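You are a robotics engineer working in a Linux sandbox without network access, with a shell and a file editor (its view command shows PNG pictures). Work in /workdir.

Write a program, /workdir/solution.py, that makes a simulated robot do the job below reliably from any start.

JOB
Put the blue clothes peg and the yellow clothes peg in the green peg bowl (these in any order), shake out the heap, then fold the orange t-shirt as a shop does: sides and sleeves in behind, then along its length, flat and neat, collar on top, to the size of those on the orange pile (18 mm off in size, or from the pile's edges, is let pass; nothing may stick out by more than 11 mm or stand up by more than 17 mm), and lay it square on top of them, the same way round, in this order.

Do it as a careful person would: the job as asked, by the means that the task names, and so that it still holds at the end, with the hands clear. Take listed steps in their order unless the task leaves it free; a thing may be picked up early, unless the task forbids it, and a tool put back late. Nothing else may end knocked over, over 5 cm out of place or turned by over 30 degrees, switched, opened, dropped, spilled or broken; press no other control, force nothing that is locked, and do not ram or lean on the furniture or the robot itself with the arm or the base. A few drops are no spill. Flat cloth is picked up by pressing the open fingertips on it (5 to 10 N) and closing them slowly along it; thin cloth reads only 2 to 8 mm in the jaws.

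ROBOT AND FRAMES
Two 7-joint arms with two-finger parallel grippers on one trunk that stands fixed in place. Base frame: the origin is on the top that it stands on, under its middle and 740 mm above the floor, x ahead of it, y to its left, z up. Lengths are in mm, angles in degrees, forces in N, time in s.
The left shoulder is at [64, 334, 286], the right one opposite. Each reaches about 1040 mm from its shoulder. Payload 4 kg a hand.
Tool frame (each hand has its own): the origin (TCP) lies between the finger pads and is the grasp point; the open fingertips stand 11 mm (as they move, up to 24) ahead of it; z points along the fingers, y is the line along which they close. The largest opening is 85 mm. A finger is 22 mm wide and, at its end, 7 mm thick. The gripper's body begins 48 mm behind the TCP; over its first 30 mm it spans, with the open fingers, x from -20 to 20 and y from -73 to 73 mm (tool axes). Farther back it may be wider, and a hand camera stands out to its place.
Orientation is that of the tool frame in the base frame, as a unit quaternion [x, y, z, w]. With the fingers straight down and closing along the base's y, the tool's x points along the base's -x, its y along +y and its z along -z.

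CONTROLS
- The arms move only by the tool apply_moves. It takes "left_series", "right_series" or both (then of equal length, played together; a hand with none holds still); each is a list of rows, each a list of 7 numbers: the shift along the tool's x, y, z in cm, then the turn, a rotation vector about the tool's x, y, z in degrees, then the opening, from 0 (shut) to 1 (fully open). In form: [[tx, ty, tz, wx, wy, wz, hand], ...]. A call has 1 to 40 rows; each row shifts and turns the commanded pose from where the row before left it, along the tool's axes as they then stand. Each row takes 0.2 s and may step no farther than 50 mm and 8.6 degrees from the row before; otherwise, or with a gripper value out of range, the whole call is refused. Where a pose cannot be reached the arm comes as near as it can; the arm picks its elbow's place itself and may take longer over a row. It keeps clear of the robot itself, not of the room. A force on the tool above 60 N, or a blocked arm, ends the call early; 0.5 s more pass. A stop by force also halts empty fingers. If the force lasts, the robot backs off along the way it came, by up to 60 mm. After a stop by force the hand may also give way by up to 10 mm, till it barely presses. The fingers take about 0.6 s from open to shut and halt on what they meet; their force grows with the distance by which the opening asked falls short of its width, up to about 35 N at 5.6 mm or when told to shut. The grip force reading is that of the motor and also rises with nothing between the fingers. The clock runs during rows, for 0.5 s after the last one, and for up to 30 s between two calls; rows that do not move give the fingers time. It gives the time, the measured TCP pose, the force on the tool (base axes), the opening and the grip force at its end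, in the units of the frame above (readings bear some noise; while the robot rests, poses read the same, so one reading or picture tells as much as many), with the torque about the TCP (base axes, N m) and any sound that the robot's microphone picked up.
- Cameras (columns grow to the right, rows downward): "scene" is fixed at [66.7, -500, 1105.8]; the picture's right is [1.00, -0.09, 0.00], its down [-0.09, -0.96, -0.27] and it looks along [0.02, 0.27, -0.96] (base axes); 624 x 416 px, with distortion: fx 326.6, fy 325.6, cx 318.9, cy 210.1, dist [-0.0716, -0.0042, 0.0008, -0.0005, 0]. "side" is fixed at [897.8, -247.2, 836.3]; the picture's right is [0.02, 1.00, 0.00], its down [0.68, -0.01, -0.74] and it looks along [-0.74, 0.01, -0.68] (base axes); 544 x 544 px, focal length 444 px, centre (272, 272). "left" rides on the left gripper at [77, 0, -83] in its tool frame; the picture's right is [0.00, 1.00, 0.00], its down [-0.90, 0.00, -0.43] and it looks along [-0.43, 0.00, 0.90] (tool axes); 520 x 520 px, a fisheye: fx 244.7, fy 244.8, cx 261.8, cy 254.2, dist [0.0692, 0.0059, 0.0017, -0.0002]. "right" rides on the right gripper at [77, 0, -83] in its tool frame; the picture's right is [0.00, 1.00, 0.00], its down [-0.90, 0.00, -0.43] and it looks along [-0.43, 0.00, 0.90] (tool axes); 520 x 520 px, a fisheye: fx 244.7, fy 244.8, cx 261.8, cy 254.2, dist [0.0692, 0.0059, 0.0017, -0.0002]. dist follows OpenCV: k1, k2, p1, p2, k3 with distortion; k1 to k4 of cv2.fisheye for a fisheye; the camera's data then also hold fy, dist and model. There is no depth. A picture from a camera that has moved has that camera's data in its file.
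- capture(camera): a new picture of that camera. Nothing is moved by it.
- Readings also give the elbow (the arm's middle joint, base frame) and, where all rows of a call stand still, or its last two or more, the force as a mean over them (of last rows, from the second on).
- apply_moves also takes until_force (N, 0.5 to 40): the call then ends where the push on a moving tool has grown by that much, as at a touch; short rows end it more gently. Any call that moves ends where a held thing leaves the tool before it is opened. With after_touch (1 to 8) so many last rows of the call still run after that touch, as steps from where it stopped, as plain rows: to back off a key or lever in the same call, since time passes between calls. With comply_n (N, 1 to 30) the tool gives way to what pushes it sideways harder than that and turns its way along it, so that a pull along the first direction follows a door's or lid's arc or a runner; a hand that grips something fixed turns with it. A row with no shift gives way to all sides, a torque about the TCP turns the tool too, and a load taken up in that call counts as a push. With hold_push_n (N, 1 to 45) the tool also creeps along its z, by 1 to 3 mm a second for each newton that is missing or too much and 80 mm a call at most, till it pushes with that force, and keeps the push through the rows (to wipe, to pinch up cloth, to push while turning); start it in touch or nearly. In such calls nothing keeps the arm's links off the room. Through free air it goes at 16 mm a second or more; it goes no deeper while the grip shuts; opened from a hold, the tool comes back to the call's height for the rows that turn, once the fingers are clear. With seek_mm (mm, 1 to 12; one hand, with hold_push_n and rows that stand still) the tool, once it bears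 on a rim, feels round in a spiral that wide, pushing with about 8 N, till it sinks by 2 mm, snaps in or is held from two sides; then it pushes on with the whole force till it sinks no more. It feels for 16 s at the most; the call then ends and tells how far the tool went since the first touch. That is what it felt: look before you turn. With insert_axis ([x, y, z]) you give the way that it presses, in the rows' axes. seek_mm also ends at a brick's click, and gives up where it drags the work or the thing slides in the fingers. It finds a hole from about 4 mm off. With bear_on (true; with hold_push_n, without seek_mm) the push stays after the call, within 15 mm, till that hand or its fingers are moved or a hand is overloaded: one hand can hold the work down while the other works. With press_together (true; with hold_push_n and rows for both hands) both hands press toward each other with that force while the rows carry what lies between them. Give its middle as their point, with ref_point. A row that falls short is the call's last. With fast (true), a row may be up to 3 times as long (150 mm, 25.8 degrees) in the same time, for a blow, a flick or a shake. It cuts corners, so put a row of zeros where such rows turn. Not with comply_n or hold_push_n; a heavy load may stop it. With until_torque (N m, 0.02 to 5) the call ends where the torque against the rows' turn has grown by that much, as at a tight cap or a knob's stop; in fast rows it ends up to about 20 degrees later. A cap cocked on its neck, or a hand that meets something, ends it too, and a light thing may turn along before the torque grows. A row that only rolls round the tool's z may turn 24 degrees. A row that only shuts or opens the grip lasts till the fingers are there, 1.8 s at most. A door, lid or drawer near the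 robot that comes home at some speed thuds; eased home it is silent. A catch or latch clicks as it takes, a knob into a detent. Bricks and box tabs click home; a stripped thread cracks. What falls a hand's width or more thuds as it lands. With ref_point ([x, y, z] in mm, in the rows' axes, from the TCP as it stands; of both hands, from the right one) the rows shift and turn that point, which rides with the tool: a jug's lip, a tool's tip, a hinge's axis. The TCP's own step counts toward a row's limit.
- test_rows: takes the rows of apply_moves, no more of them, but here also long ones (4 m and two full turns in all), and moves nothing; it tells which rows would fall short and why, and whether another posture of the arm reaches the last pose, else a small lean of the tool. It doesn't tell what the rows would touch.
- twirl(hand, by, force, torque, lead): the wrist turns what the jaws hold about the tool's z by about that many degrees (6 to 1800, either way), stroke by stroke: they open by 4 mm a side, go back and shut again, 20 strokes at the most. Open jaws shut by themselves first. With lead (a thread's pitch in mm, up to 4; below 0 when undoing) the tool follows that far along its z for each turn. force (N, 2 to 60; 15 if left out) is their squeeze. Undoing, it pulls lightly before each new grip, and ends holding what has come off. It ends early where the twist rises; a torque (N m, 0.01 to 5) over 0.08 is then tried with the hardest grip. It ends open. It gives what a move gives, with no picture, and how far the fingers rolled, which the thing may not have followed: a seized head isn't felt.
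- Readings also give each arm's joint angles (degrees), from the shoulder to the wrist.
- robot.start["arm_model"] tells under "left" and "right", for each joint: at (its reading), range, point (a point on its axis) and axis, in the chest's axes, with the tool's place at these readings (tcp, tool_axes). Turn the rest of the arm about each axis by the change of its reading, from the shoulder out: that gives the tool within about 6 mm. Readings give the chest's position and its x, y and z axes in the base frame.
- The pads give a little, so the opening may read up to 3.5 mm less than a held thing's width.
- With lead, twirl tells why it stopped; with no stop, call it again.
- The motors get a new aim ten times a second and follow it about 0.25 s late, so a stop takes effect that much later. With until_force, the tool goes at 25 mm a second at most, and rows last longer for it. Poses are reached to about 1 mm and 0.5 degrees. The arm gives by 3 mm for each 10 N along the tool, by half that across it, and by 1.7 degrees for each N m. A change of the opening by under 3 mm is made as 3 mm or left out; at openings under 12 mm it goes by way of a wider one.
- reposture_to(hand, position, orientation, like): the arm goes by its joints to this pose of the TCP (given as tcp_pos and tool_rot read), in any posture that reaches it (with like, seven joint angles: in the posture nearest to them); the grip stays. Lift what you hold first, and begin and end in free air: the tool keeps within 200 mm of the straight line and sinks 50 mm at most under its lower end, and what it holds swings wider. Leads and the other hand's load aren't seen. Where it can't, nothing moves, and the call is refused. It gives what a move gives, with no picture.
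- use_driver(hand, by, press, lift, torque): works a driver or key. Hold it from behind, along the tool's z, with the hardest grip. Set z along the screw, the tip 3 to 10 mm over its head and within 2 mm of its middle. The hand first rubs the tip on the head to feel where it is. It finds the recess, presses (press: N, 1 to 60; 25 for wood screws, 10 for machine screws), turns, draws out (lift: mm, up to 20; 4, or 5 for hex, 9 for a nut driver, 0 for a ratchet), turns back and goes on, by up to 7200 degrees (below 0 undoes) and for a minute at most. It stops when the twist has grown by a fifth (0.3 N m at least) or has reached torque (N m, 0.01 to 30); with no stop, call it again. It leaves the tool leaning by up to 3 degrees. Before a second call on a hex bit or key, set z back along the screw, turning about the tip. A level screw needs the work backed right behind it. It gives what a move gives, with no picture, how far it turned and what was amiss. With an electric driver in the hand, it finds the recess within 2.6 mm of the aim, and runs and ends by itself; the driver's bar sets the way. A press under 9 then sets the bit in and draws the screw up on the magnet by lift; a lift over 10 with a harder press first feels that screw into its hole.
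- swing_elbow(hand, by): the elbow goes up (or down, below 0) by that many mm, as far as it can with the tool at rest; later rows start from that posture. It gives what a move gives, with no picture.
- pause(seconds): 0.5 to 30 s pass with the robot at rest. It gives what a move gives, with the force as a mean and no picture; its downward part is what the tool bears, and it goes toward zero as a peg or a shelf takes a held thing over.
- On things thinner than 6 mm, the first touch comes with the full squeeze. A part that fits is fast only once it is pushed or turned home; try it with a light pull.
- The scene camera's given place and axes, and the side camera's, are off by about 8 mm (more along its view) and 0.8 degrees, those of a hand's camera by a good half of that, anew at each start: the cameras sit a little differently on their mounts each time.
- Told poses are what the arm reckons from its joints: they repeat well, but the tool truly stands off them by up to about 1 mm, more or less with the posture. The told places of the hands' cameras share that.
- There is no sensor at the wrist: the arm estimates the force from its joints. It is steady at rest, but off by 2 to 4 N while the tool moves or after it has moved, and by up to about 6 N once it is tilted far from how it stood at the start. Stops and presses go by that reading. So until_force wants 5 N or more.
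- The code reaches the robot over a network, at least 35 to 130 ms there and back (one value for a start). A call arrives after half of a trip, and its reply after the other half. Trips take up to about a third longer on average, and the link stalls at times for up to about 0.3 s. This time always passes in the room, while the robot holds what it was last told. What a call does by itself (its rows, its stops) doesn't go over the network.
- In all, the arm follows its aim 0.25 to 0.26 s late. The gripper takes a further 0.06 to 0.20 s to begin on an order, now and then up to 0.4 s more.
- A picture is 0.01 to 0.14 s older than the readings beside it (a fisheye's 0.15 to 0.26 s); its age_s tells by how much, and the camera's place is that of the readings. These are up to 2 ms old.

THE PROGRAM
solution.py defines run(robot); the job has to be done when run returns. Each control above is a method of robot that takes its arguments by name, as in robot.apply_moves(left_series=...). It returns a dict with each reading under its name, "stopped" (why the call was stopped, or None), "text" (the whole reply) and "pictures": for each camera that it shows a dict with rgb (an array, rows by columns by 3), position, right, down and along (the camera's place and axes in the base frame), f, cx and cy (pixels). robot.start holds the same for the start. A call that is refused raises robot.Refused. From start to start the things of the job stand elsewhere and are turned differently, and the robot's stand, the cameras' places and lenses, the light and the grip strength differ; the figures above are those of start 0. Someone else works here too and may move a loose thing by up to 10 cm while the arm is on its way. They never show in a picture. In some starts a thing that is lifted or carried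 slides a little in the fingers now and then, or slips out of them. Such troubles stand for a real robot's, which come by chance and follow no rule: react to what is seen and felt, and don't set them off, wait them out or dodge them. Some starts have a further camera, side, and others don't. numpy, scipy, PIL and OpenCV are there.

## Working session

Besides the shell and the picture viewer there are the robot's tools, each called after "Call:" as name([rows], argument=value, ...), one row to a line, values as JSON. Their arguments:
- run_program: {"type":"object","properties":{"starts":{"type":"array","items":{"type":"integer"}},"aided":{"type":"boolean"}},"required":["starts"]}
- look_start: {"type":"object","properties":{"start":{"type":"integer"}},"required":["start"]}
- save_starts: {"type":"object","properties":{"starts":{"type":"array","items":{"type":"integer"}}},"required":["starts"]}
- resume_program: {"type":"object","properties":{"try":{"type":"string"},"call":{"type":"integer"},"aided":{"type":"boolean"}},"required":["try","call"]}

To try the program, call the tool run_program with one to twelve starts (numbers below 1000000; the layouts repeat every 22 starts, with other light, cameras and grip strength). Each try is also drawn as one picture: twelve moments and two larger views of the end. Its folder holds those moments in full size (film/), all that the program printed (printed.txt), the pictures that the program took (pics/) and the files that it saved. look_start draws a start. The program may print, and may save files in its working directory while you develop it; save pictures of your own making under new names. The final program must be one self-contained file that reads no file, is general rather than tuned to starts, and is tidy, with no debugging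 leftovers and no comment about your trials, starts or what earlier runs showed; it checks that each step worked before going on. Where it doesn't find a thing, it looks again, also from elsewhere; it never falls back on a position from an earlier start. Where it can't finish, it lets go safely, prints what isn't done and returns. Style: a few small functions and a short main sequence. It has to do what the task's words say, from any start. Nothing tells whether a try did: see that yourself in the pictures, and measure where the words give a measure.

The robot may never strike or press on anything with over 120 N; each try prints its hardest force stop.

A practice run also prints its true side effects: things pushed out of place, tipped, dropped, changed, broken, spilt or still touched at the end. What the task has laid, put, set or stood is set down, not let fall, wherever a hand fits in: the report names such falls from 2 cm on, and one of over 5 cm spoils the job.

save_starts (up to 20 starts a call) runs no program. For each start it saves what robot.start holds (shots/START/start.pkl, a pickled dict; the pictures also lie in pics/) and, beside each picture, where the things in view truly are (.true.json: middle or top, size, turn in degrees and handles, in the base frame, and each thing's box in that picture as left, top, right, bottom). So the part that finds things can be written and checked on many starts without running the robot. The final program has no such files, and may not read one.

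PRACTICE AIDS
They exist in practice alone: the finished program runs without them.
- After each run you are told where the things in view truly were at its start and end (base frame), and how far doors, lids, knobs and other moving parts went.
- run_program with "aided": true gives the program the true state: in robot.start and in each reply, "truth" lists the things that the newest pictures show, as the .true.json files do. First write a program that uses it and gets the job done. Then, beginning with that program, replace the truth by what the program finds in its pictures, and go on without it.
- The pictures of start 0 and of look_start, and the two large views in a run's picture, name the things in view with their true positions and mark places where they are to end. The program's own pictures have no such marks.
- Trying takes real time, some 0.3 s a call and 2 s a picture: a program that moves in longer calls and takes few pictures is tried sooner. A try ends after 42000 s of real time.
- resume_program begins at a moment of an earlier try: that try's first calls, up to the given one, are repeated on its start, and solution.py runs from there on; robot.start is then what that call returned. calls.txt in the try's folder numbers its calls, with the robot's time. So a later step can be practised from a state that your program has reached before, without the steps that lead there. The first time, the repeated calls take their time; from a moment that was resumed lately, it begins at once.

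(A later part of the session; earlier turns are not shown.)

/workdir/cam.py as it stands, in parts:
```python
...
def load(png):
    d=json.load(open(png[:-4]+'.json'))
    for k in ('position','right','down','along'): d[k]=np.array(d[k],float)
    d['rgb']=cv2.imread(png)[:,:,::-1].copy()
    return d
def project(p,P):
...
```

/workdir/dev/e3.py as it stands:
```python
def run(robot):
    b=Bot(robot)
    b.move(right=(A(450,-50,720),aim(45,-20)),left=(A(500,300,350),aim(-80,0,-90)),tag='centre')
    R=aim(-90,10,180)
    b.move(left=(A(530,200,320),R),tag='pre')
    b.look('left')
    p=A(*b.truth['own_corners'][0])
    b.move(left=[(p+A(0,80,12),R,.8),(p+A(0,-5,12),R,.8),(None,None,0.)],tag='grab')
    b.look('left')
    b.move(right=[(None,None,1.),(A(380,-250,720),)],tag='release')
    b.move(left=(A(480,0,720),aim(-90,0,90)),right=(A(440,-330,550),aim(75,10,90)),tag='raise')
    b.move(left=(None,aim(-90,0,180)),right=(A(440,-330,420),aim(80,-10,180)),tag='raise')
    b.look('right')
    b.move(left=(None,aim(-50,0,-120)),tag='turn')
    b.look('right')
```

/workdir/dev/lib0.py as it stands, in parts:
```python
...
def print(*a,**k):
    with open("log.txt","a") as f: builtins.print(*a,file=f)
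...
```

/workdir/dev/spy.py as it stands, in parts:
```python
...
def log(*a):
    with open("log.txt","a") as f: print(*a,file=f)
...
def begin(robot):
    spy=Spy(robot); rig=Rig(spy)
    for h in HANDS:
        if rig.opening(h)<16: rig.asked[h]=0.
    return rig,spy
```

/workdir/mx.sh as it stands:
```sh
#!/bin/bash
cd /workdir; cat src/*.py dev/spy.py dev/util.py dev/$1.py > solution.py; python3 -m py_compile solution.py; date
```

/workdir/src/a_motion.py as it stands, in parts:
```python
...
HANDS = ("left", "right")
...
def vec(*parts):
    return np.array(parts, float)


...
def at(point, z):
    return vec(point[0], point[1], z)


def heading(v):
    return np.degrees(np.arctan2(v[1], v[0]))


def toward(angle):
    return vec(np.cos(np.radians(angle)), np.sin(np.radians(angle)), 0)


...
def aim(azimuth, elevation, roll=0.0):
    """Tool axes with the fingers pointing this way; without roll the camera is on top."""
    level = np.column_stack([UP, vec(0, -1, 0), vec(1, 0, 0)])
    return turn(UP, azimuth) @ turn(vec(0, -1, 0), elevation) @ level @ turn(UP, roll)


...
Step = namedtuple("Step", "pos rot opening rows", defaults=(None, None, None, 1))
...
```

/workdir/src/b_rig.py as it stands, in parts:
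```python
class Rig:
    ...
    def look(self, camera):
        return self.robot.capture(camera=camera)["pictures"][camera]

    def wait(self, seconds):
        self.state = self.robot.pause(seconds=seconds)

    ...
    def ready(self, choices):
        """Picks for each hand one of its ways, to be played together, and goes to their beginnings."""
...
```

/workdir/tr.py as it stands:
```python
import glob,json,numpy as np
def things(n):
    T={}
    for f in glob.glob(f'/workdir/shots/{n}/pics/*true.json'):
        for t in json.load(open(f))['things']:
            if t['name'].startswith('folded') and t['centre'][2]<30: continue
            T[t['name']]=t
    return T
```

View /workdir/pics/t.png

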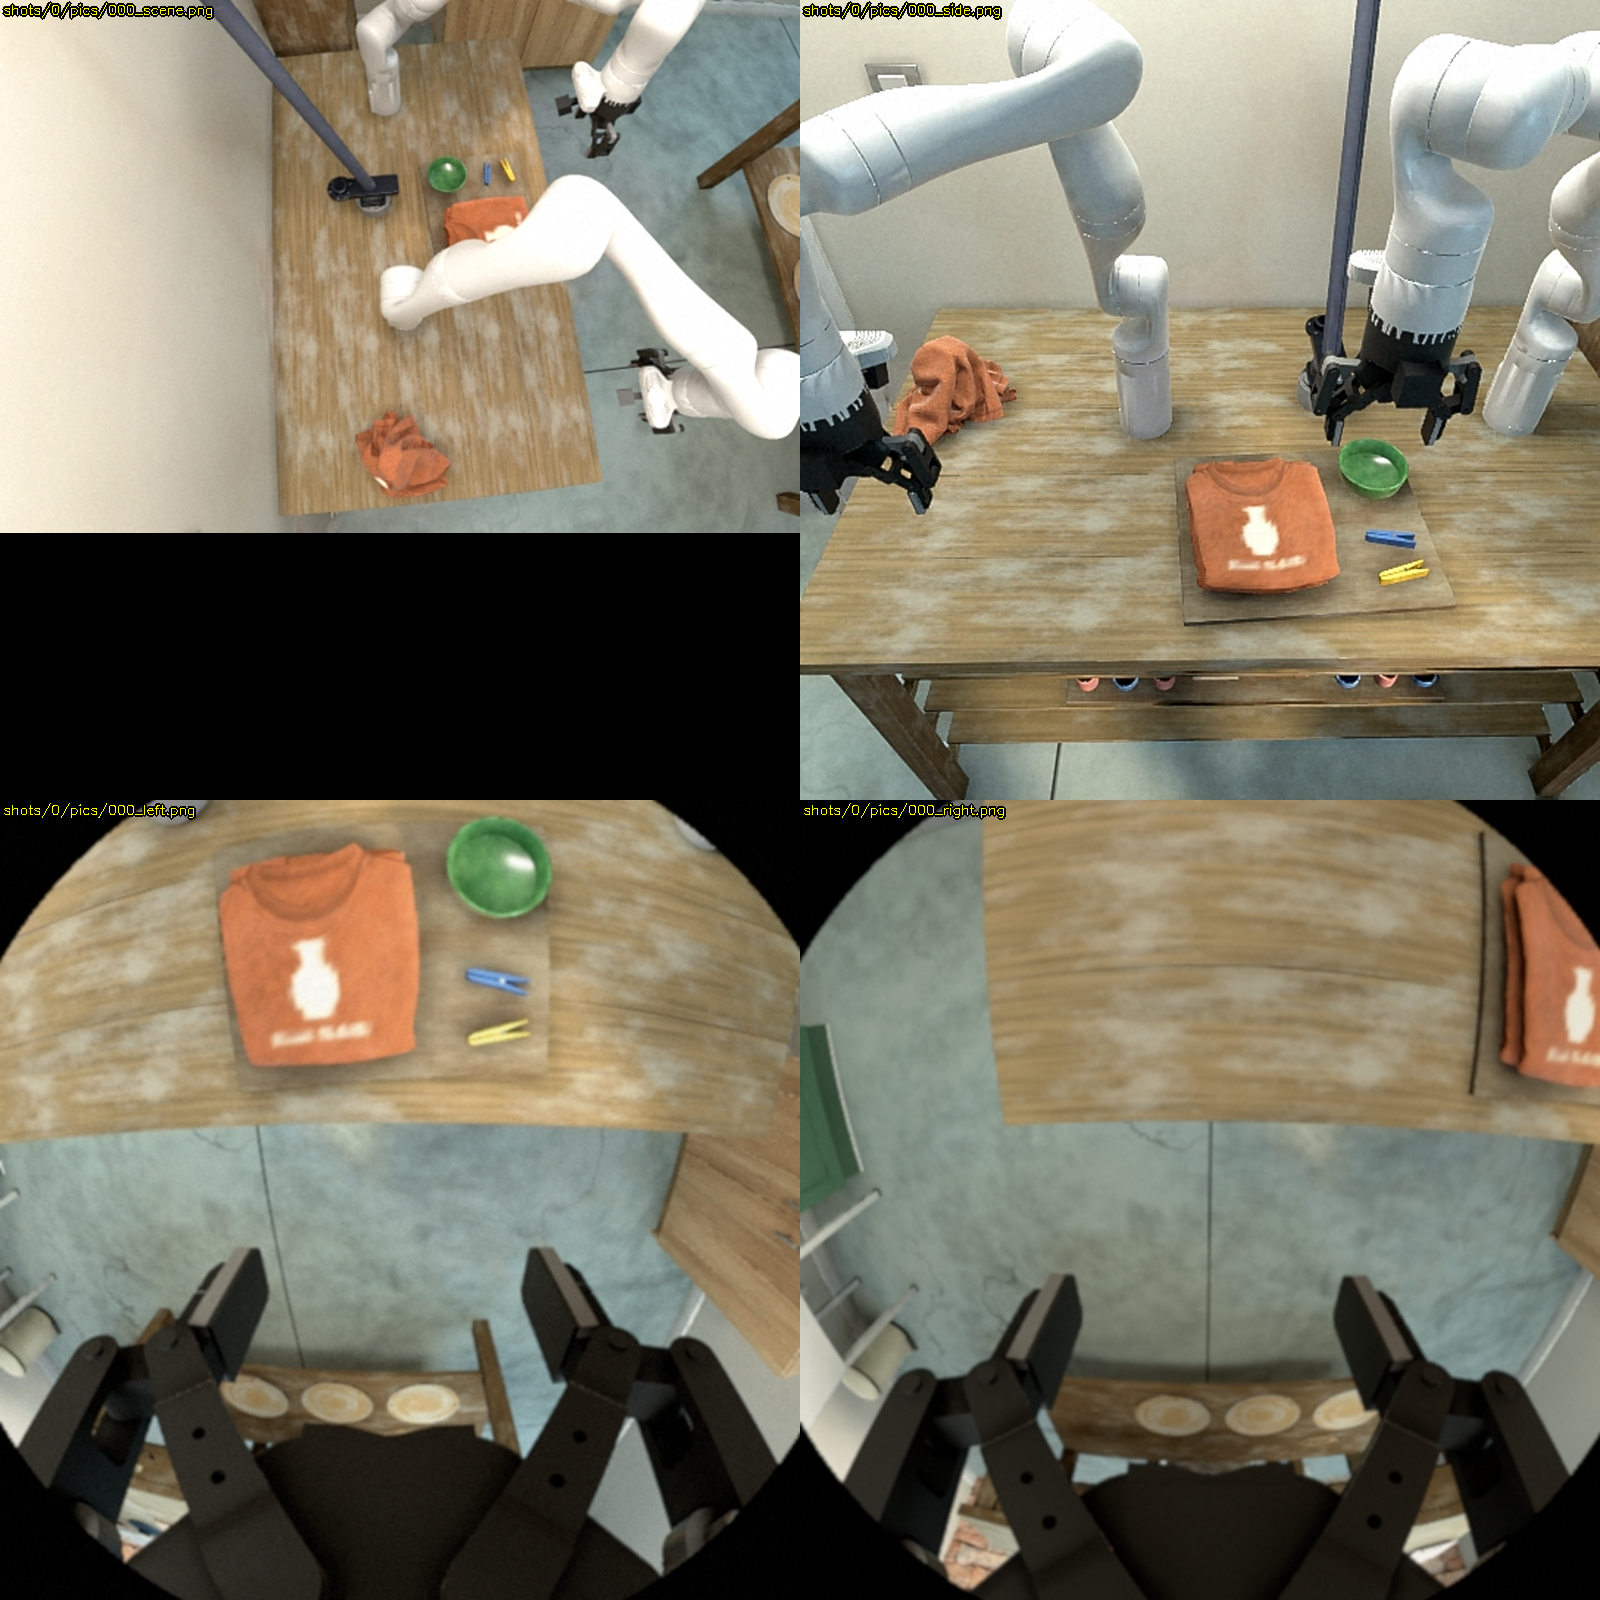

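```bash
cd /workdir; cat > cs.py <<'E'
from cam import *
from tr import things
import matplotlib
E
./py -c "import matplotlib; print(matplotlib.__version__)"; cat > cs.py <<'E'
from cam import *
from tr import things
def samp(p,P):
    uv=project(p,P).round().astype(int); H,W=p['rgb'].shape[:2]
    ok=(uv[:,0]>=0)&(uv[:,0]<W)&(uv[:,1]>=0)&(uv[:,1]<H)
    c=p['rgb'][uv[ok,1],uv[ok,0]].astype(float)
    return c[c.max(1)>40]
def f(c):
    if len(c)<5: return '        -        '
    l=np.log(c+4); a=l[:,0]-l[:,1]; b=l[:,1]-l[:,2]
    return '%5.2f %5.2f %3d  '%(np.median(a),np.median(b),np.median(c.max(1)))
rng=np.random.default_rng(0)
for cam in ('left','scene'):
  print(cam,'table | pile | board | bowl | blue | yellow | floor')
  for n in range(24):
    T=things(n); p=load(f'shots/{n}/pics/000_{cam}.png')
    def box(name,sx,sy,off=(0,0),z=None):
        t=T[name]; a=np.radians(t['yaw']); u=rng.uniform(-1,1,(300,2))*[sx,sy]+off
        return np.c_[t['centre'][0]+u[:,0]*np.cos(a)-u[:,1]*np.sin(a),t['centre'][1]+u[:,0]*np.sin(a)+u[:,1]*np.cos(a),np.full(300,z or t['foot_top_z'][1])]
    tb=np.c_[rng.uniform(150,400,2000),rng.uniform(-700,450,2000),np.zeros(2000)]
    fl=np.c_[rng.uniform(620,700,500),rng.uniform(-300,200,500),np.zeros(500)]
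    try: print('%2d'%n,f(samp(p,tb)),f(samp(p,box('folded orange t-shirt',90,100))),f(samp(p,box('shirt board',8,130,(60,0)))),f(samp(p,box('green peg bowl',30,30,z=35))),f(samp(p,box('blue clothes peg',10,4,(-18,0)))),f(samp(p,box('yellow clothes peg',10,4,(-18,0)))),f(samp(p,fl)))
    except KeyError as e: print(n,e)
E
./py cs.py
```

```text
left table | pile | board | bowl | blue | yellow | floor
 0  0.11  0.27 172    0.48  0.42 211    0.11  0.24 167   -0.38  0.46 154   -0.33 -0.29 210    0.04  0.42 239   -0.10  0.04 161  
 1  0.18  0.32 187    0.55  0.45 231    0.16  0.25 148   -0.30  0.51 154   -0.28 -0.30 205    0.11  0.69 247   -0.03  0.07 162  
 2  0.14  0.33 155    0.52  0.46 195    0.11  0.25 122   -0.38  0.54 126   -0.18 -0.23 117    0.11  0.66 240   -0.09  0.07 154  
 3  0.10  0.24 194    0.46  0.34 236    0.06  0.15 146   -0.37  0.38 162   -0.22 -0.29 229    0.02  0.56 255   -0.13  0.02 183  
 4  0.08  0.18 160    0.45  0.30 195    0.04  0.10 117   -0.50  0.37 135   -0.41 -0.44 197    0.10  0.87 228   -0.16 -0.02 163  
 5  0.11  0.28 164    0.48  0.40 198    0.07  0.20 124   -0.35  0.43 140   -0.25 -0.30 200    0.08  0.71 240   -0.09  0.03 164  
 6  0.13  0.30 158    0.51  0.43 196    0.11  0.21 125   -0.39  0.46 131   -0.22 -0.28 176    0.16  0.92 233   -0.06  0.05 159  
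 7  0.09  0.25 180    0.46  0.38 210    0.06  0.18 129   -0.44  0.47 135   -0.36 -0.35 198    0.08  0.65 229   -0.12  0.02 175  
 8  0.09  0.21 137    0.47  0.33 168    0.05  0.13  96   -0.49  0.41 109   -0.08 -0.11  91    0.10  0.54 151   -0.11 -0.02 144  
 9  0.07  0.22 169    0.43  0.33 213    0.03  0.14 139   -0.51  0.42 142   -0.34 -0.35 207    0.04  0.75 255   -0.17  0.00 178  
10  0.11  0.29 139    0.48  0.41 177    0.06  0.21 102   -0.38  0.42 116   -0.37 -0.36 144    0.14  1.02 160   -0.08  0.06 150  
11  0.08  0.26 151    0.46  0.39 179    0.04  0.19 113   -0.39  0.42 130   -0.27 -0.29 193    0.08  0.55 223   -0.13  0.03 165  
12  0.10  0.29 151    0.47  0.41 194    0.07  0.21 120   -0.40  0.43 135   -0.40 -0.35 176    0.10  0.76 237   -0.13  0.04 158  
13  0.09  0.21 163    0.46  0.32 208    0.06  0.14 131   -0.46  0.40 138   -0.35 -0.36 203    0.08  0.62 233   -0.12  0.01 169  
14 -0.11  0.13 153    0.23  0.24 161   -0.13  0.09 131           -         -0.59 -0.44 201   -0.17  0.37 206   -0.34 -0.08 169  
15  0.10  0.24 172    0.47  0.37 213    0.07  0.17 133           -         -0.28 -0.33 110    0.07  0.50 160    0.06  0.15 178  
16  0.14  0.26 186    0.52  0.39 224    0.11  0.18 145   -0.42  0.49 152   -0.37 -0.37 206    0.04  0.81 255   -0.08  0.01 177  
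17  0.09  0.21 155    0.45  0.30 205    0.05  0.13 118   -0.48  0.39 140   -0.36 -0.40 193    0.10  0.85 232   -0.11  0.00 161  
18  0.10  0.25 137    0.47  0.37 174    0.06  0.17 100   -0.50  0.47 114   -0.33 -0.35 175    0.12  0.78 181   -0.12  0.01 151  
19  0.14  0.36 139    0.52  0.49 189    0.14  0.29 131   -0.48  0.58 104   -0.36 -0.29 172    0.12  0.86 231   -0.13  0.08 130  
20  0.17  0.30 145    0.55  0.43 182    0.14  0.22 104   -0.34  0.48 106   -0.19 -0.27 166    0.20  0.88 216   -0.02  0.07 148  
21  0.08  0.28 176    0.44  0.39 215    0.04  0.20 143   -0.42  0.49 154   -0.38 -0.33 212    0.02  0.59 247   -0.15  0.04 176  
22  0.10  0.19 153    0.47  0.31 187    0.06  0.12 116           -         -0.37 -0.41 178    0.12  0.75 231   -0.14 -0.04 151  
23  0.08  0.24 153    0.46  0.38 181    0.05  0.17 111   -0.45  0.45 120   -0.46 -0.41 175    0.10  0.83 226   -0.09  0.05 164  
scene table | pile | board | bowl | blue | yellow | floor
 0  0.15  0.27 162    0.03  0.08 253    0.50  0.39 214   -0.42  0.53 125    0.11  0.16 129    0.19  0.31 119    0.00  0.01 237  
 1  0.14  0.31 159    0.52  0.46 198    0.13  0.26 125   -0.42  0.53 128    0.00  0.01  90    0.19  0.95 185   -0.08  0.04 157  
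 2  0.13  0.30 135    0.51  0.46 165    0.12  0.26 108   -0.45  0.60 100    0.13  0.28 108    0.10  0.24 110   -0.12  0.04 135  
 3  0.14  0.26 141    0.36  0.29 173    0.11  0.21 110   -0.42  0.51 102    0.13  0.21 102    0.12  0.24 101   -0.10  0.04 128  
 4  0.08  0.21 136    0.46  0.34 162    0.06  0.14 103   -0.56  0.44 109   -0.31 -0.32 138    0.10  0.77 191   -0.16  0.01 133  
 5  0.04  0.24 150    0.38  0.33 184    0.04  0.20 116   -0.55  0.51 115    0.02  0.18 123    0.01  0.17 128   -0.16  0.01 152  
 6  0.16  0.32 127    0.55  0.48 159    0.14  0.24 103   -0.47  0.54 100   -0.24 -0.26 112    0.19  0.93 176   -0.03  0.06 131  
 7  0.16  0.30 153    0.02  0.07 255    0.03  0.08 254   -0.43  0.57  99    0.08  0.14  91    0.17  0.40 105   -0.07  0.07 133  
 8  0.14  0.24 117    0.55  0.39 145    0.11  0.17  89   -0.57  0.52  85   -0.22 -0.29 114    0.14  0.68 167   -0.07  0.00 116  
 9  0.09  0.24 131    0.47  0.37 163    0.07  0.17 108   -0.52  0.45 109   -0.34 -0.33 137    0.11  0.77 212   -0.17  0.01 130  
10  0.13  0.23 125    0.53  0.37 154    0.11  0.16  88   -0.52  0.48  90   -0.31 -0.40 107    0.15  0.77 132   -0.09 -0.01 130  
11  0.05  0.24 123   -0.03  0.04 208    0.09  0.23 101   -0.61  0.50  96   -0.20 -0.19 116    0.10  0.66 199   -0.08  0.01 165  
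12  0.09  0.30 116    0.48  0.44 148    0.06  0.22  95   -0.55  0.52 102   -0.44 -0.36 125    0.13  0.89 176   -0.18  0.03 115  
13  0.07  0.17 147    0.46  0.33 183    0.05  0.12 117   -0.57  0.44 123   -0.41 -0.42 171    0.11  0.77 194   -0.09 -0.02 171  
14  0.15  0.27 156    0.54  0.46 166    0.17  0.26 118   -0.45  0.53 113   -0.19 -0.22 141    0.18  0.31 106   -0.09  0.04 127  
15  0.12  0.23 152    0.50  0.40 186    0.09  0.19 110   -0.47  0.45 120   -0.29 -0.32 158    0.16  0.76 219    0.10  0.20 160  
16  0.12  0.26 149    0.51  0.41 178    0.11  0.22 123   -0.44  0.49 121    0.09  0.12 128    0.16  0.78 216   -0.10  0.01 142  
17  0.06  0.16 135    0.43  0.28 174    0.04  0.13 100   -0.53  0.37 121   -0.37 -0.38 109    0.10  0.77 198   -0.13 -0.01 142  
18  0.05  0.20 117    0.45  0.36 150    0.03  0.14  93   -0.57  0.45 106   -0.43 -0.43 146    0.11  0.89 175   -0.16 -0.04 132  
19  0.09  0.30 135    0.50  0.50 186    0.11  0.27 131   -0.55  0.57 106   -0.36 -0.30 170    0.15  0.94 244   -0.16  0.05 145  
20  0.15  0.31 136    0.06  0.11 172    0.12  0.26 103   -0.48  0.60  98    0.13  0.26 101    0.10  0.23 115    0.04  0.06 180  
21  0.11  0.23 152    0.00  0.00 255    0.00  0.00 255   -0.44  0.51 115   -0.01 -0.01 132    0.17  0.83 229   -0.14 -0.01 137  
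22  0.13  0.24 118    0.54  0.41 143    0.11  0.18  89   -0.50  0.49  90   -0.32 -0.38 122    0.13  0.58 187   -0.13 -0.02 116  
23  0.08  0.25 136    0.46  0.39 163    0.05  0.19  99   -0.56  0.51 102    0.03  0.17  98    0.04  0.18 118   -0.08  0.04 189  Traceback (most recent call last):
  File "<string>", line 1, in <module>
    import matplotlib; print(matplotlib.__version__)
    ^^^^^^^^^^^^^^^^^
ModuleNotFoundError: No module named 'matplotlib'
```

```bash
cd /workdir; grep -n "" dev/e3.py | head -50; echo; cat dev/e6.py dev/e7.py | head -60; ./py -c "
import pickle
s=pickle.load(open('shots/0/start.pkl','rb'))
for c,p in s['pictures'].items(): print(c,{k:(v if k!='rgb' else (v.shape,v.dtype)) for k,v in p.items()})
for n in range(22):
    s=pickle.load(open(f'shots/{n}/start.pkl','rb')); print(n,s['left_tcp_pos'],s['right_tcp_pos'],list(s['pictures']),[round(v) for v in s['pictures']['scene']['position']])
"
```

```text
1:def run(robot):
2:    b=Bot(robot)
3:    b.move(right=(A(450,-50,720),aim(45,-20)),left=(A(500,300,350),aim(-80,0,-90)),tag='centre')
4:    R=aim(-90,10,180)
5:    b.move(left=(A(530,200,320),R),tag='pre')
6:    b.look('left')
7:    p=A(*b.truth['own_corners'][0])
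8:    b.move(left=[(p+A(0,80,12),R,.8),(p+A(0,-5,12),R,.8),(None,None,0.)],tag='grab')
9:    b.look('left')
10:    b.move(right=[(None,None,1.),(A(380,-250,720),)],tag='release')
11:    b.move(left=(A(480,0,720),aim(-90,0,90)),right=(A(440,-330,550),aim(75,10,90)),tag='raise')
12:    b.move(left=(None,aim(-90,0,180)),right=(A(440,-330,420),aim(80,-10,180)),tag='raise')
13:    b.look('right')
14:    b.move(left=(None,aim(-50,0,-120)),tag='turn')
15:    b.look('right')

def run(robot):
    b=Bot(robot)
    b.move(left=(A(440,0,660),aim(-105,0,180)),tag='turn')
    R=aim(100,0,180)
    goto(b,'right',A(510,-230,330),R)
    b.look('right')
    p=A(*b.truth['own_corners'][3])
    b.move(right=[(p-R[:,2]*70,R,.8),(p+R[:,2]*5,R,.8),(None,None,0.)],tag='grab')
    b.look('right')
    b.move(left=(A(560,60,500),aim(-70,-30,-110)),right=(A(580,-240,450),aim(60,-30,110)),tag='spread')
    b.move(left=(A(620,0,400),aim(-70,-45,-70)),right=(A(620,-340,400),aim(60,-45,70)),tag='spread')
    f0=np.array(b.last['right_contact_force'])
    for k in range(4):
        r=b.move(left=(b.pos('left')+A(0,15,0),),tag='stretch')
        print(r['right_contact_force']-f0)
        if abs(r['right_contact_force'][1]-f0[1])>3: break
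    b.look('scene','side','right','left')
def run(robot):
    b=Bot(robot)
    b.move(left=[(A(620,-340,250),aim(-65,-40,-40)),(A(560,-370,70),aim(-65,-40,-20)),(A(230,-370,60),aim(-85,-45,0)),(A(210,-370,32),)],right=[(A(620,-735,250),aim(20,-65,-20)),(A(530,-762,70),aim(60,-75,0)),(A(170,-760,60),aim(80,-70,0)),(A(150,-760,32),)],tag='lay')
    b.look('scene','side')
    b.move(left=[(None,None,.5),(A(260,-250,200),),(A(400,100,300),aim(-40,-60))],right=[(None,None,.5),(A(120,-790,200),),(A(200,-700,400),down(20))],tag='off')
    b.move(right=(A(420,-570,380),aim(180,-80,180),1.),tag='view')
    b.look('scene','side','right')
scene {'position': array([  66.7, -500. , 1105.8]), 'right': array([ 0.996 , -0.0895,  0.    ]), 'down': array([-0.0863, -0.96  , -0.2664]), 'along': array([ 0.0238,  0.2654, -0.9639]), 'f': 326.6, 'cx': 318.9, 'cy': 210.1, 'fy': 325.6, 'dist': array([-0.0716, -0.0042,  0.0008, -0.0005,  0.    ]), 'model': 'radial', 'age_s': 0.1, 'rgb': ((416, 624, 3), dtype('uint8'))}
right {'position': array([ 405.7, -567.9,  394.5]), 'right': array([ 0.0025,  1.    , -0.0022]), 'down': array([ 0.9028, -0.0014,  0.4303]), 'along': array([ 0.4303, -0.003 , -0.9028]), 'f': 244.7, 'cx': 261.8, 'cy': 254.2, 'fy': 244.8, 'dist': array([ 0.0692,  0.0059,  0.0017, -0.0002]), 'model': 'fisheye', 'age_s': 0.186, 'rgb': ((520, 520, 3), dtype('uint8'))}
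left {'position': array([378.3, -62.7, 459.7]), 'right': array([0.0011, 1.    , 0.    ]), 'down': array([ 0.9026, -0.001 ,  0.4306]), 'along': array([ 4.306e-01, -5.000e-04, -9.026e-01]), 'f': 244.7, 'cx': 261.8, 'cy': 254.2, 'fy': 244.8, 'dist': array([ 0.0692,  0.0059,  0.0017, -0.0002]), 'model': 'fisheye', 'age_s': 0.236, 'rgb': ((520, 520, 3), dtype('uint8'))}
side {'position': array([ 897.8, -247.2,  836.3]), 'right': array([0.0166, 0.9999, 0.    ]), 'down': array([ 0.6778, -0.0113, -0.7352]), 'along': array([-0.7351,  0.0122, -0.6779]), 'f': 444.3, 'cx': 272.0, 'cy': 272.0, 'age_s': 0.065, 'rgb': ((544, 544, 3), dtype('uint8'))}
0 [455.9, -62.2, 376.2] [482.9, -568.3, 310.3] ['scene', 'right', 'left', 'side'] [67, -500, 1106]
1 [455.3, -63.9, 376.2] [362.7, -511.2, 335.3] ['scene', 'right', 'left', 'side'] [-132, -350, 1052]
2 [453.3, -76.9, 329.4] [364.0, -509.9, 331.3] ['scene', 'right', 'left', 'side'] [49, -468, 1456]
3 [459.6, -20.5, 376.7] [459.3, -554.8, 285.5] ['scene', 'right', 'left', 'side'] [164, -384, 1126]
4 [457.3, -50.9, 375.7] [463.4, -495.7, 301.5] ['scene', 'right', 'left', 'side'] [-101, -366, 1052]
5 [453.3, -79.3, 362.2] [426.1, -620.8, 290.5] ['scene', 'right', 'left', 'side'] [-26, -435, 1112]
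6 [455.8, -60.5, 376.4] [414.2, -643.7, 311.3] ['scene', 'right', 'left', 'side'] [-111, -167, 1418]
7 [454.6, -68.9, 376.4] [434.9, -455.3, 297.5] ['scene', 'right', 'left', 'side'] [178, -414, 1087]
8 [454.2, -71.0, 376.6] [454.2, -504.6, 307.7] ['scene', 'right', 'left', 'side'] [-142, -293, 1069]
9 [543.1, -19.8, 312.3] [427.4, -547.8, 299.0] ['scene', 'right', 'left', 'side'] [6, -335, 1074]
10 [369.8, -68.6, 376.4] [491.7, -512.8, 311.4] ['scene', 'right', 'left', 'side'] [98, -341, 1128]
11 [455.6, -61.7, 376.3] [458.6, -528.3, 308.0] ['scene', 'right', 'left', 'side'] [7, -441, 1146]
12 [459.8, -0.5, 376.2] [353.0, -515.1, 364.6] ['scene', 'right', 'left', 'side'] [-96, -329, 1051]
13 [454.9, -65.9, 376.7] [423.3, -609.9, 312.1] ['scene', 'right', 'left', 'side'] [215, -356, 1115]
14 [535.6, -93.2, 287.0] [423.9, -455.9, 328.3] ['scene', 'right', 'left', 'side'] [-26, -206, 1154]
15 [443.2, 124.5, 300.6] [490.7, -233.7, 272.1] ['scene', 'right', 'left', 'side'] [-29, -14, 1060]
16 [456.3, -56.0, 376.7] [420.4, -574.0, 270.9] ['scene', 'right', 'left', 'side'] [-58, -302, 1097]
17 [538.2, -78.0, 295.5] [371.9, -579.6, 356.0] ['scene', 'right', 'left', 'side'] [-1, -409, 1053]
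18 [454.9, -68.1, 376.3] [352.8, -518.0, 343.4] ['scene', 'right', 'left', 'side'] [-42, -178, 1083]
19 [450.3, -91.3, 303.5] [411.8, -634.2, 343.4] ['scene', 'right', 'left', 'side'] [134, -340, 1136]
20 [458.6, -35.5, 377.0] [419.1, -466.3, 295.2] ['scene', 'right', 'left', 'side'] [-157, -358, 1080]
21 [543.3, -5.6, 299.8] [435.9, -551.9, 371.6] ['scene', 'right', 'left', 'side'] [168, -480, 1065]
```

```bash
cd /workdir; for r in 005_start2 006_start2 007_start2 008_start2; do echo == $r; ls runs/$r; cut -c1-170 runs/$r/log.txt | head -14; done; cat dev/e2.py | head -40
```

```text
== 005_start2
calls.txt
film
film.png
pics
printed.txt
solution.py
== 006_start2
calls.txt
film
film.png
log.txt
pics
printed.txt
solution.py
[4.3|2] over n=18 err=[0.9, 6.4] stop=None 
    left: [550.6, 50.6, 450.4] z[ 0.23 -0.93  0.28] o85.2 F[-4.2, -1.7, -1.5] q[  -8   36   -9  111 -107   92  149] 
    right: [396.0, -595.0, 309.4] z[ 0. -0. -1.] o85.2 F[0.6, -0.9, 1.1] q[   4   62  120   88  -60  118 -175]
[12.1|11] over n=35 err=[2.6] stop=None 
    right: [56.8, -607.6, 27.2] z[-0. -0. -1.] o43.1 F[-0.5, -0.8, 7.3] q[-66  34  33 139 -59  21  62]
[17.6|71] shut n=1 err=[2.3] stop=None 
    right: [58.6, -607.9, 28.6] z[ 0.01 -0.   -1.  ] o7.1 F[3.2, -0.7, 14.8] q[-67  34  33 139 -59  22  62]
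clock: 17.6
left_tcp_pos: [550.2, 50.1, 450.2]
left_tool_rot: [0.473, -0.369, 0.631, 0.492]
left_contact_force: [-3.6, -1.3, -2.9]
left_mean force: [-3.57, -1.28, -2.94]
left_torque: [-0.7, -0.11, 0.4]
left_opening: 85.2
== 007_start2
calls.txt
film
film.png
log.txt
pics
printed.txt
solution.py
[30.5|24] centre n=10 err=[0.7, 2.0] stop=None 
    left: [500.0, 300.7, 400.1] z[ 0.49 -0.85  0.17] o85.2 F[-2.1, -1.4, -1.6] q[-39  35   0 120 -86 103 155] 
    right: [499.4, -1.6, 718.9] z[ 0.66  0.67 -0.34] o4.3 F[1.3, -2.3, -1.3] q[ 28  -4   1  71 -23  46  23]
   TRUTH {'centre': [537.0, 30.0, 539.0], 'corners': [[597.0, 87.0, 308.0], [493.0, 104.0, 349.0], [483.0, -14.0, 570.0], [572.0, -40.0, 460.0]], 'top_z': 744.0, 'own_cor
  best (array([-43.,  83., -53.,  77., 131., -81., -49.]), array([360., 620., 342.]), np.float64(36.0))
== 008_start2
calls.txt
film
film.png
log.txt
pics
printed.txt
solution.py
[30.2|25] centre n=12 err=[1.3, 1.6] stop=None 
    left: [500.0, 301.2, 349.4] z[ 0.17 -0.98 -0.  ] o85.2 F[-2.9, 0.7, -1.0] q[-37  42  -2 100 -69 104  54] 
    right: [448.5, -49.8, 719.4] z[ 0.66  0.67 -0.34] o4.3 F[0.0, -0.8, -1.4] q[ 24 -12   2  78 -29  50  28]
[33.3|50] pre n=12 err=[0.8] stop=None 
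    left: [530.3, 199.5, 320.6] z[-0.   -0.98  0.18] o85.2 F[-2.6, -0.2, -0.8] q[-27  54 -11  95 -73 102 -32]
   TRUTH {'centre': [484.0, -17.0, 540.0], 'corners': [[531.0, 47.0, 307.0], [426.0, 49.0, 351.0], [433.0, -64.0, 571.0], [522.0, -83.0, 459.0]], 'top_z': 744.0, 'own_cor
[35.9|73] grab n=5 err=[1.1] stop=None 
    left: [530.6, 41.1, 319.5] z[ 0.   -0.98  0.17] o2.8 F[-3.7, -0.4, -1.8] q[-13  54 -17 101 -86  88 -27]
   TRUTH {'centre': [488.0, -21.0, 540.0], 'corners': [[534.0, 37.0, 345.0], [423.0, 13.0, 353.0], [433.0, -64.0, 571.0], [542.0, -69.0, 454.0]], 'top_z': 744.0, 'own_cor
[38.4|95] release n=6 err=[1.4] stop=None 
    right: [378.9, -249.9, 719.2] z[ 0.66  0.67 -0.34] o85.2 F[-0.4, -1.4, 0.6] q[ 32 -27  32  81 -35  71  46]
[42.3|124] raise n=12 err=[21.9, 0.6] stop=None 
    left: [482.4, 3.2, 698.5] z[ 0.01 -1.    0.01] o2.8 F[-3.2, 0.5, -2.0] q[   0   15   -3   75  -90   86 -175] 
    right: [440.2, -329.4, 549.9] z[0.25 0.95 0.18] o85.2 F[-0.5, -2.0, 1.2] q[ 88 -42 105 104 -60  83  22]
def run(robot):
    b=Bot(robot)
    t=[t for t in robot.start['truth'] if t['name']=='orange t-shirt'][0]
    c=A(*t['centre'])
    k={16:0,154:1,141:2,88:3,84:0,47:1,78:2,20:3}[int(c[0])]
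    g=A(*(t['own_corners'][2],t['own_corners'][3],t['neck'],t['own_corners'][0])[k])
    d=c-g; d[2]=0; d=unit(d); g=g+d*12; g[2]=25
    b.move(right=(A(400,-600,310),down(170+180+90)),left=(A(550,50,450),frame([0.25,-1,0.3],[0,0,1])),tag='over')
    b.move(right=[(A(400,-600,310),down(200)),(A(300,-680,310),down(-90)),(A(g[0],g[1],220),down(-90),.5),(g,)],tag='over')
    r=b.move(right=(None,None,0.),tag='shut'); print(r['text'])
    b.move(right=[(A(150,-750,600),frame([0.2,-.5,-1],[0,-1,0])),(A(550,-600,700),frame([1,-.5,-.7],[0,0,1])),(A(680,-400,750),frame([1,0,-.5],[0,0,1]))],tag='up')
    b.look('left','scene','side')
    b.last=robot.pause(seconds=2); b.log('pause')
    b.look('left','scene','side')cut: runs/005_start2/log.txt: No such file or directory
```

```bash
cd /workdir; cat > src/c_eyes.py <<'E'


# ---------------------------------------------------------------- cameras

CELL = 2.0
GRID = np.stack(np.meshgrid(np.arange(-220, 860, CELL), np.arange(-1000, 760, CELL), indexing="ij"), -1)


def blur(image, size):
    return cv2.GaussianBlur(image.astype(np.float32), (0, 0), size / CELL)


def grown(mask, by):
    """The mask widened by so many mm, or narrowed if that is below 0."""
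    if by < 0:
        return ~grown(~mask, -by)
    return cv2.distanceTransform((~mask).astype(np.uint8), cv2.DIST_L2, 5) * CELL <= by


def near(point, radius):
    return np.linalg.norm(GRID - point[:2], axis=2) < radius


def area(mask):
    return mask.sum() * CELL ** 2


def blobs(mask, least):
    """The connected parts of at least this area, the largest first."""
    labels = ndimage.label(mask)[0]
    sizes = np.bincount(labels.ravel())[1:] * CELL ** 2
    return [labels == i + 1 for i in np.argsort(-sizes)[:8] if sizes[i] >= least]


class View:
    """A picture, to be seen from straight above on the cells of GRID."""

    def __init__(self, picture, camera, mounts):
        self.picture, self.camera, self.mounts = picture, camera, mounts
        self.rgb = picture["rgb"].astype(np.float32)
        if camera in HANDS:
            self.rgb[int(picture["cy"]) + 20:] = 0
        self.wood = self.wood_tint()

    def pose(self, error=None):
        """The camera's place and axes, with the error of its mount taken out."""
        error = self.mounts[self.camera] if error is None else error
        axes = np.array([self.picture[name] for name in ("right", "down", "along")])
        return self.picture["position"] + error[:3] @ axes, Rotation.from_rotvec(np.radians(error[3:])).as_matrix() @ axes

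    def pixels(self, points):
        lens = self.picture
        origin, axes = self.pose()
        x, y, z = np.moveaxis(((points - origin) @ axes.T).astype(np.float32), -1, 0)
        k, spread = [float(v) for v in lens.get("dist", [0] * 5)], np.hypot(x, y) + 1e-6
        angle = np.arctan2(spread, z)
        if lens.get("model") == "fisheye":
            scale = angle * np.polyval(k[::-1] + [1], angle ** 2) / spread
        else:
            scale = np.polyval([k[4], k[1], k[0], 1], np.tan(np.minimum(angle, 1)) ** 2) / np.maximum(z, 1)
        return [np.where(angle < 1.02, centre + focal * scale * offset, -9).astype(np.float32)
                for centre, focal, offset in ((lens["cx"], lens["f"], x), (lens["cy"], lens.get("fy", lens["f"]), y))]

    def top(self, height):
        """Log colours on the plane at this height, and which cells are in sight."""
        rgb = cv2.remap(self.rgb, *self.pixels(np.dstack([GRID, np.full(GRID.shape[:2], height)])), cv2.INTER_LINEAR)
        dark = rgb.max(2) < 30
        return np.log(rgb + 4), ~grown(grown(dark, -5), 17)

    def wood_tint(self):
        """The table's tint in this picture: the commonest one, with those of cloth and floor to either side of it."""
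        colour, seen = self.top(0)
        tints = -np.diff(colour[seen & near(vec(300, -150), 600)])
        counts = ndimage.gaussian_filter(np.histogram2d(*tints.T, bins=200, range=[(-1, 1)] * 2)[0], (3, 5))
        score = counts + 0.8 * np.roll(counts, (-37, -13), (0, 1)) + 0.3 * np.roll(counts, (22, 23), (0, 1))
        peak = vec(*np.unravel_index(score.argmax(), score.shape)) / 100 - 1
        alike = (np.abs(tints - peak) < (0.11, 0.25)).all(1)
        return np.median(tints[alike], 0) if alike.any() else peak

    def tints(self, height):
        """Redness (across the range of the wood's own tints), yellowness and log colours; NaN out of sight."""
        colour, seen = self.top(height)
        colour[~seen] = np.nan
        red, yellow = np.moveaxis(-np.diff(colour) - self.wood, 2, 0)
        return red - 0.42 * yellow, yellow, colour
E
cat > dev/e13.py <<'E'
def over_spot(rig,hand,p,z=400,yaw=0):
    a=heading(vec(*p,0)-rig.chain[hand].foot)+yaw
    return [Step(at(p,z)-77*toward(a),aim(a,-90),85)]
def run(robot):
    rig,spy=begin(robot)
    for L,R in (((400,250),(330,-600)),((335,40),(335,-200))):
        rig.ready({'left':[over_spot(rig,'left',L)],'right':[over_spot(rig,'right',R)]})
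        rig.wait(.5)
        rig.look('left');rig.look('right')
        if L[1]>100: rig.look('scene')
E
./mx.sh e13
```

```text
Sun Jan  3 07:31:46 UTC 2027
```

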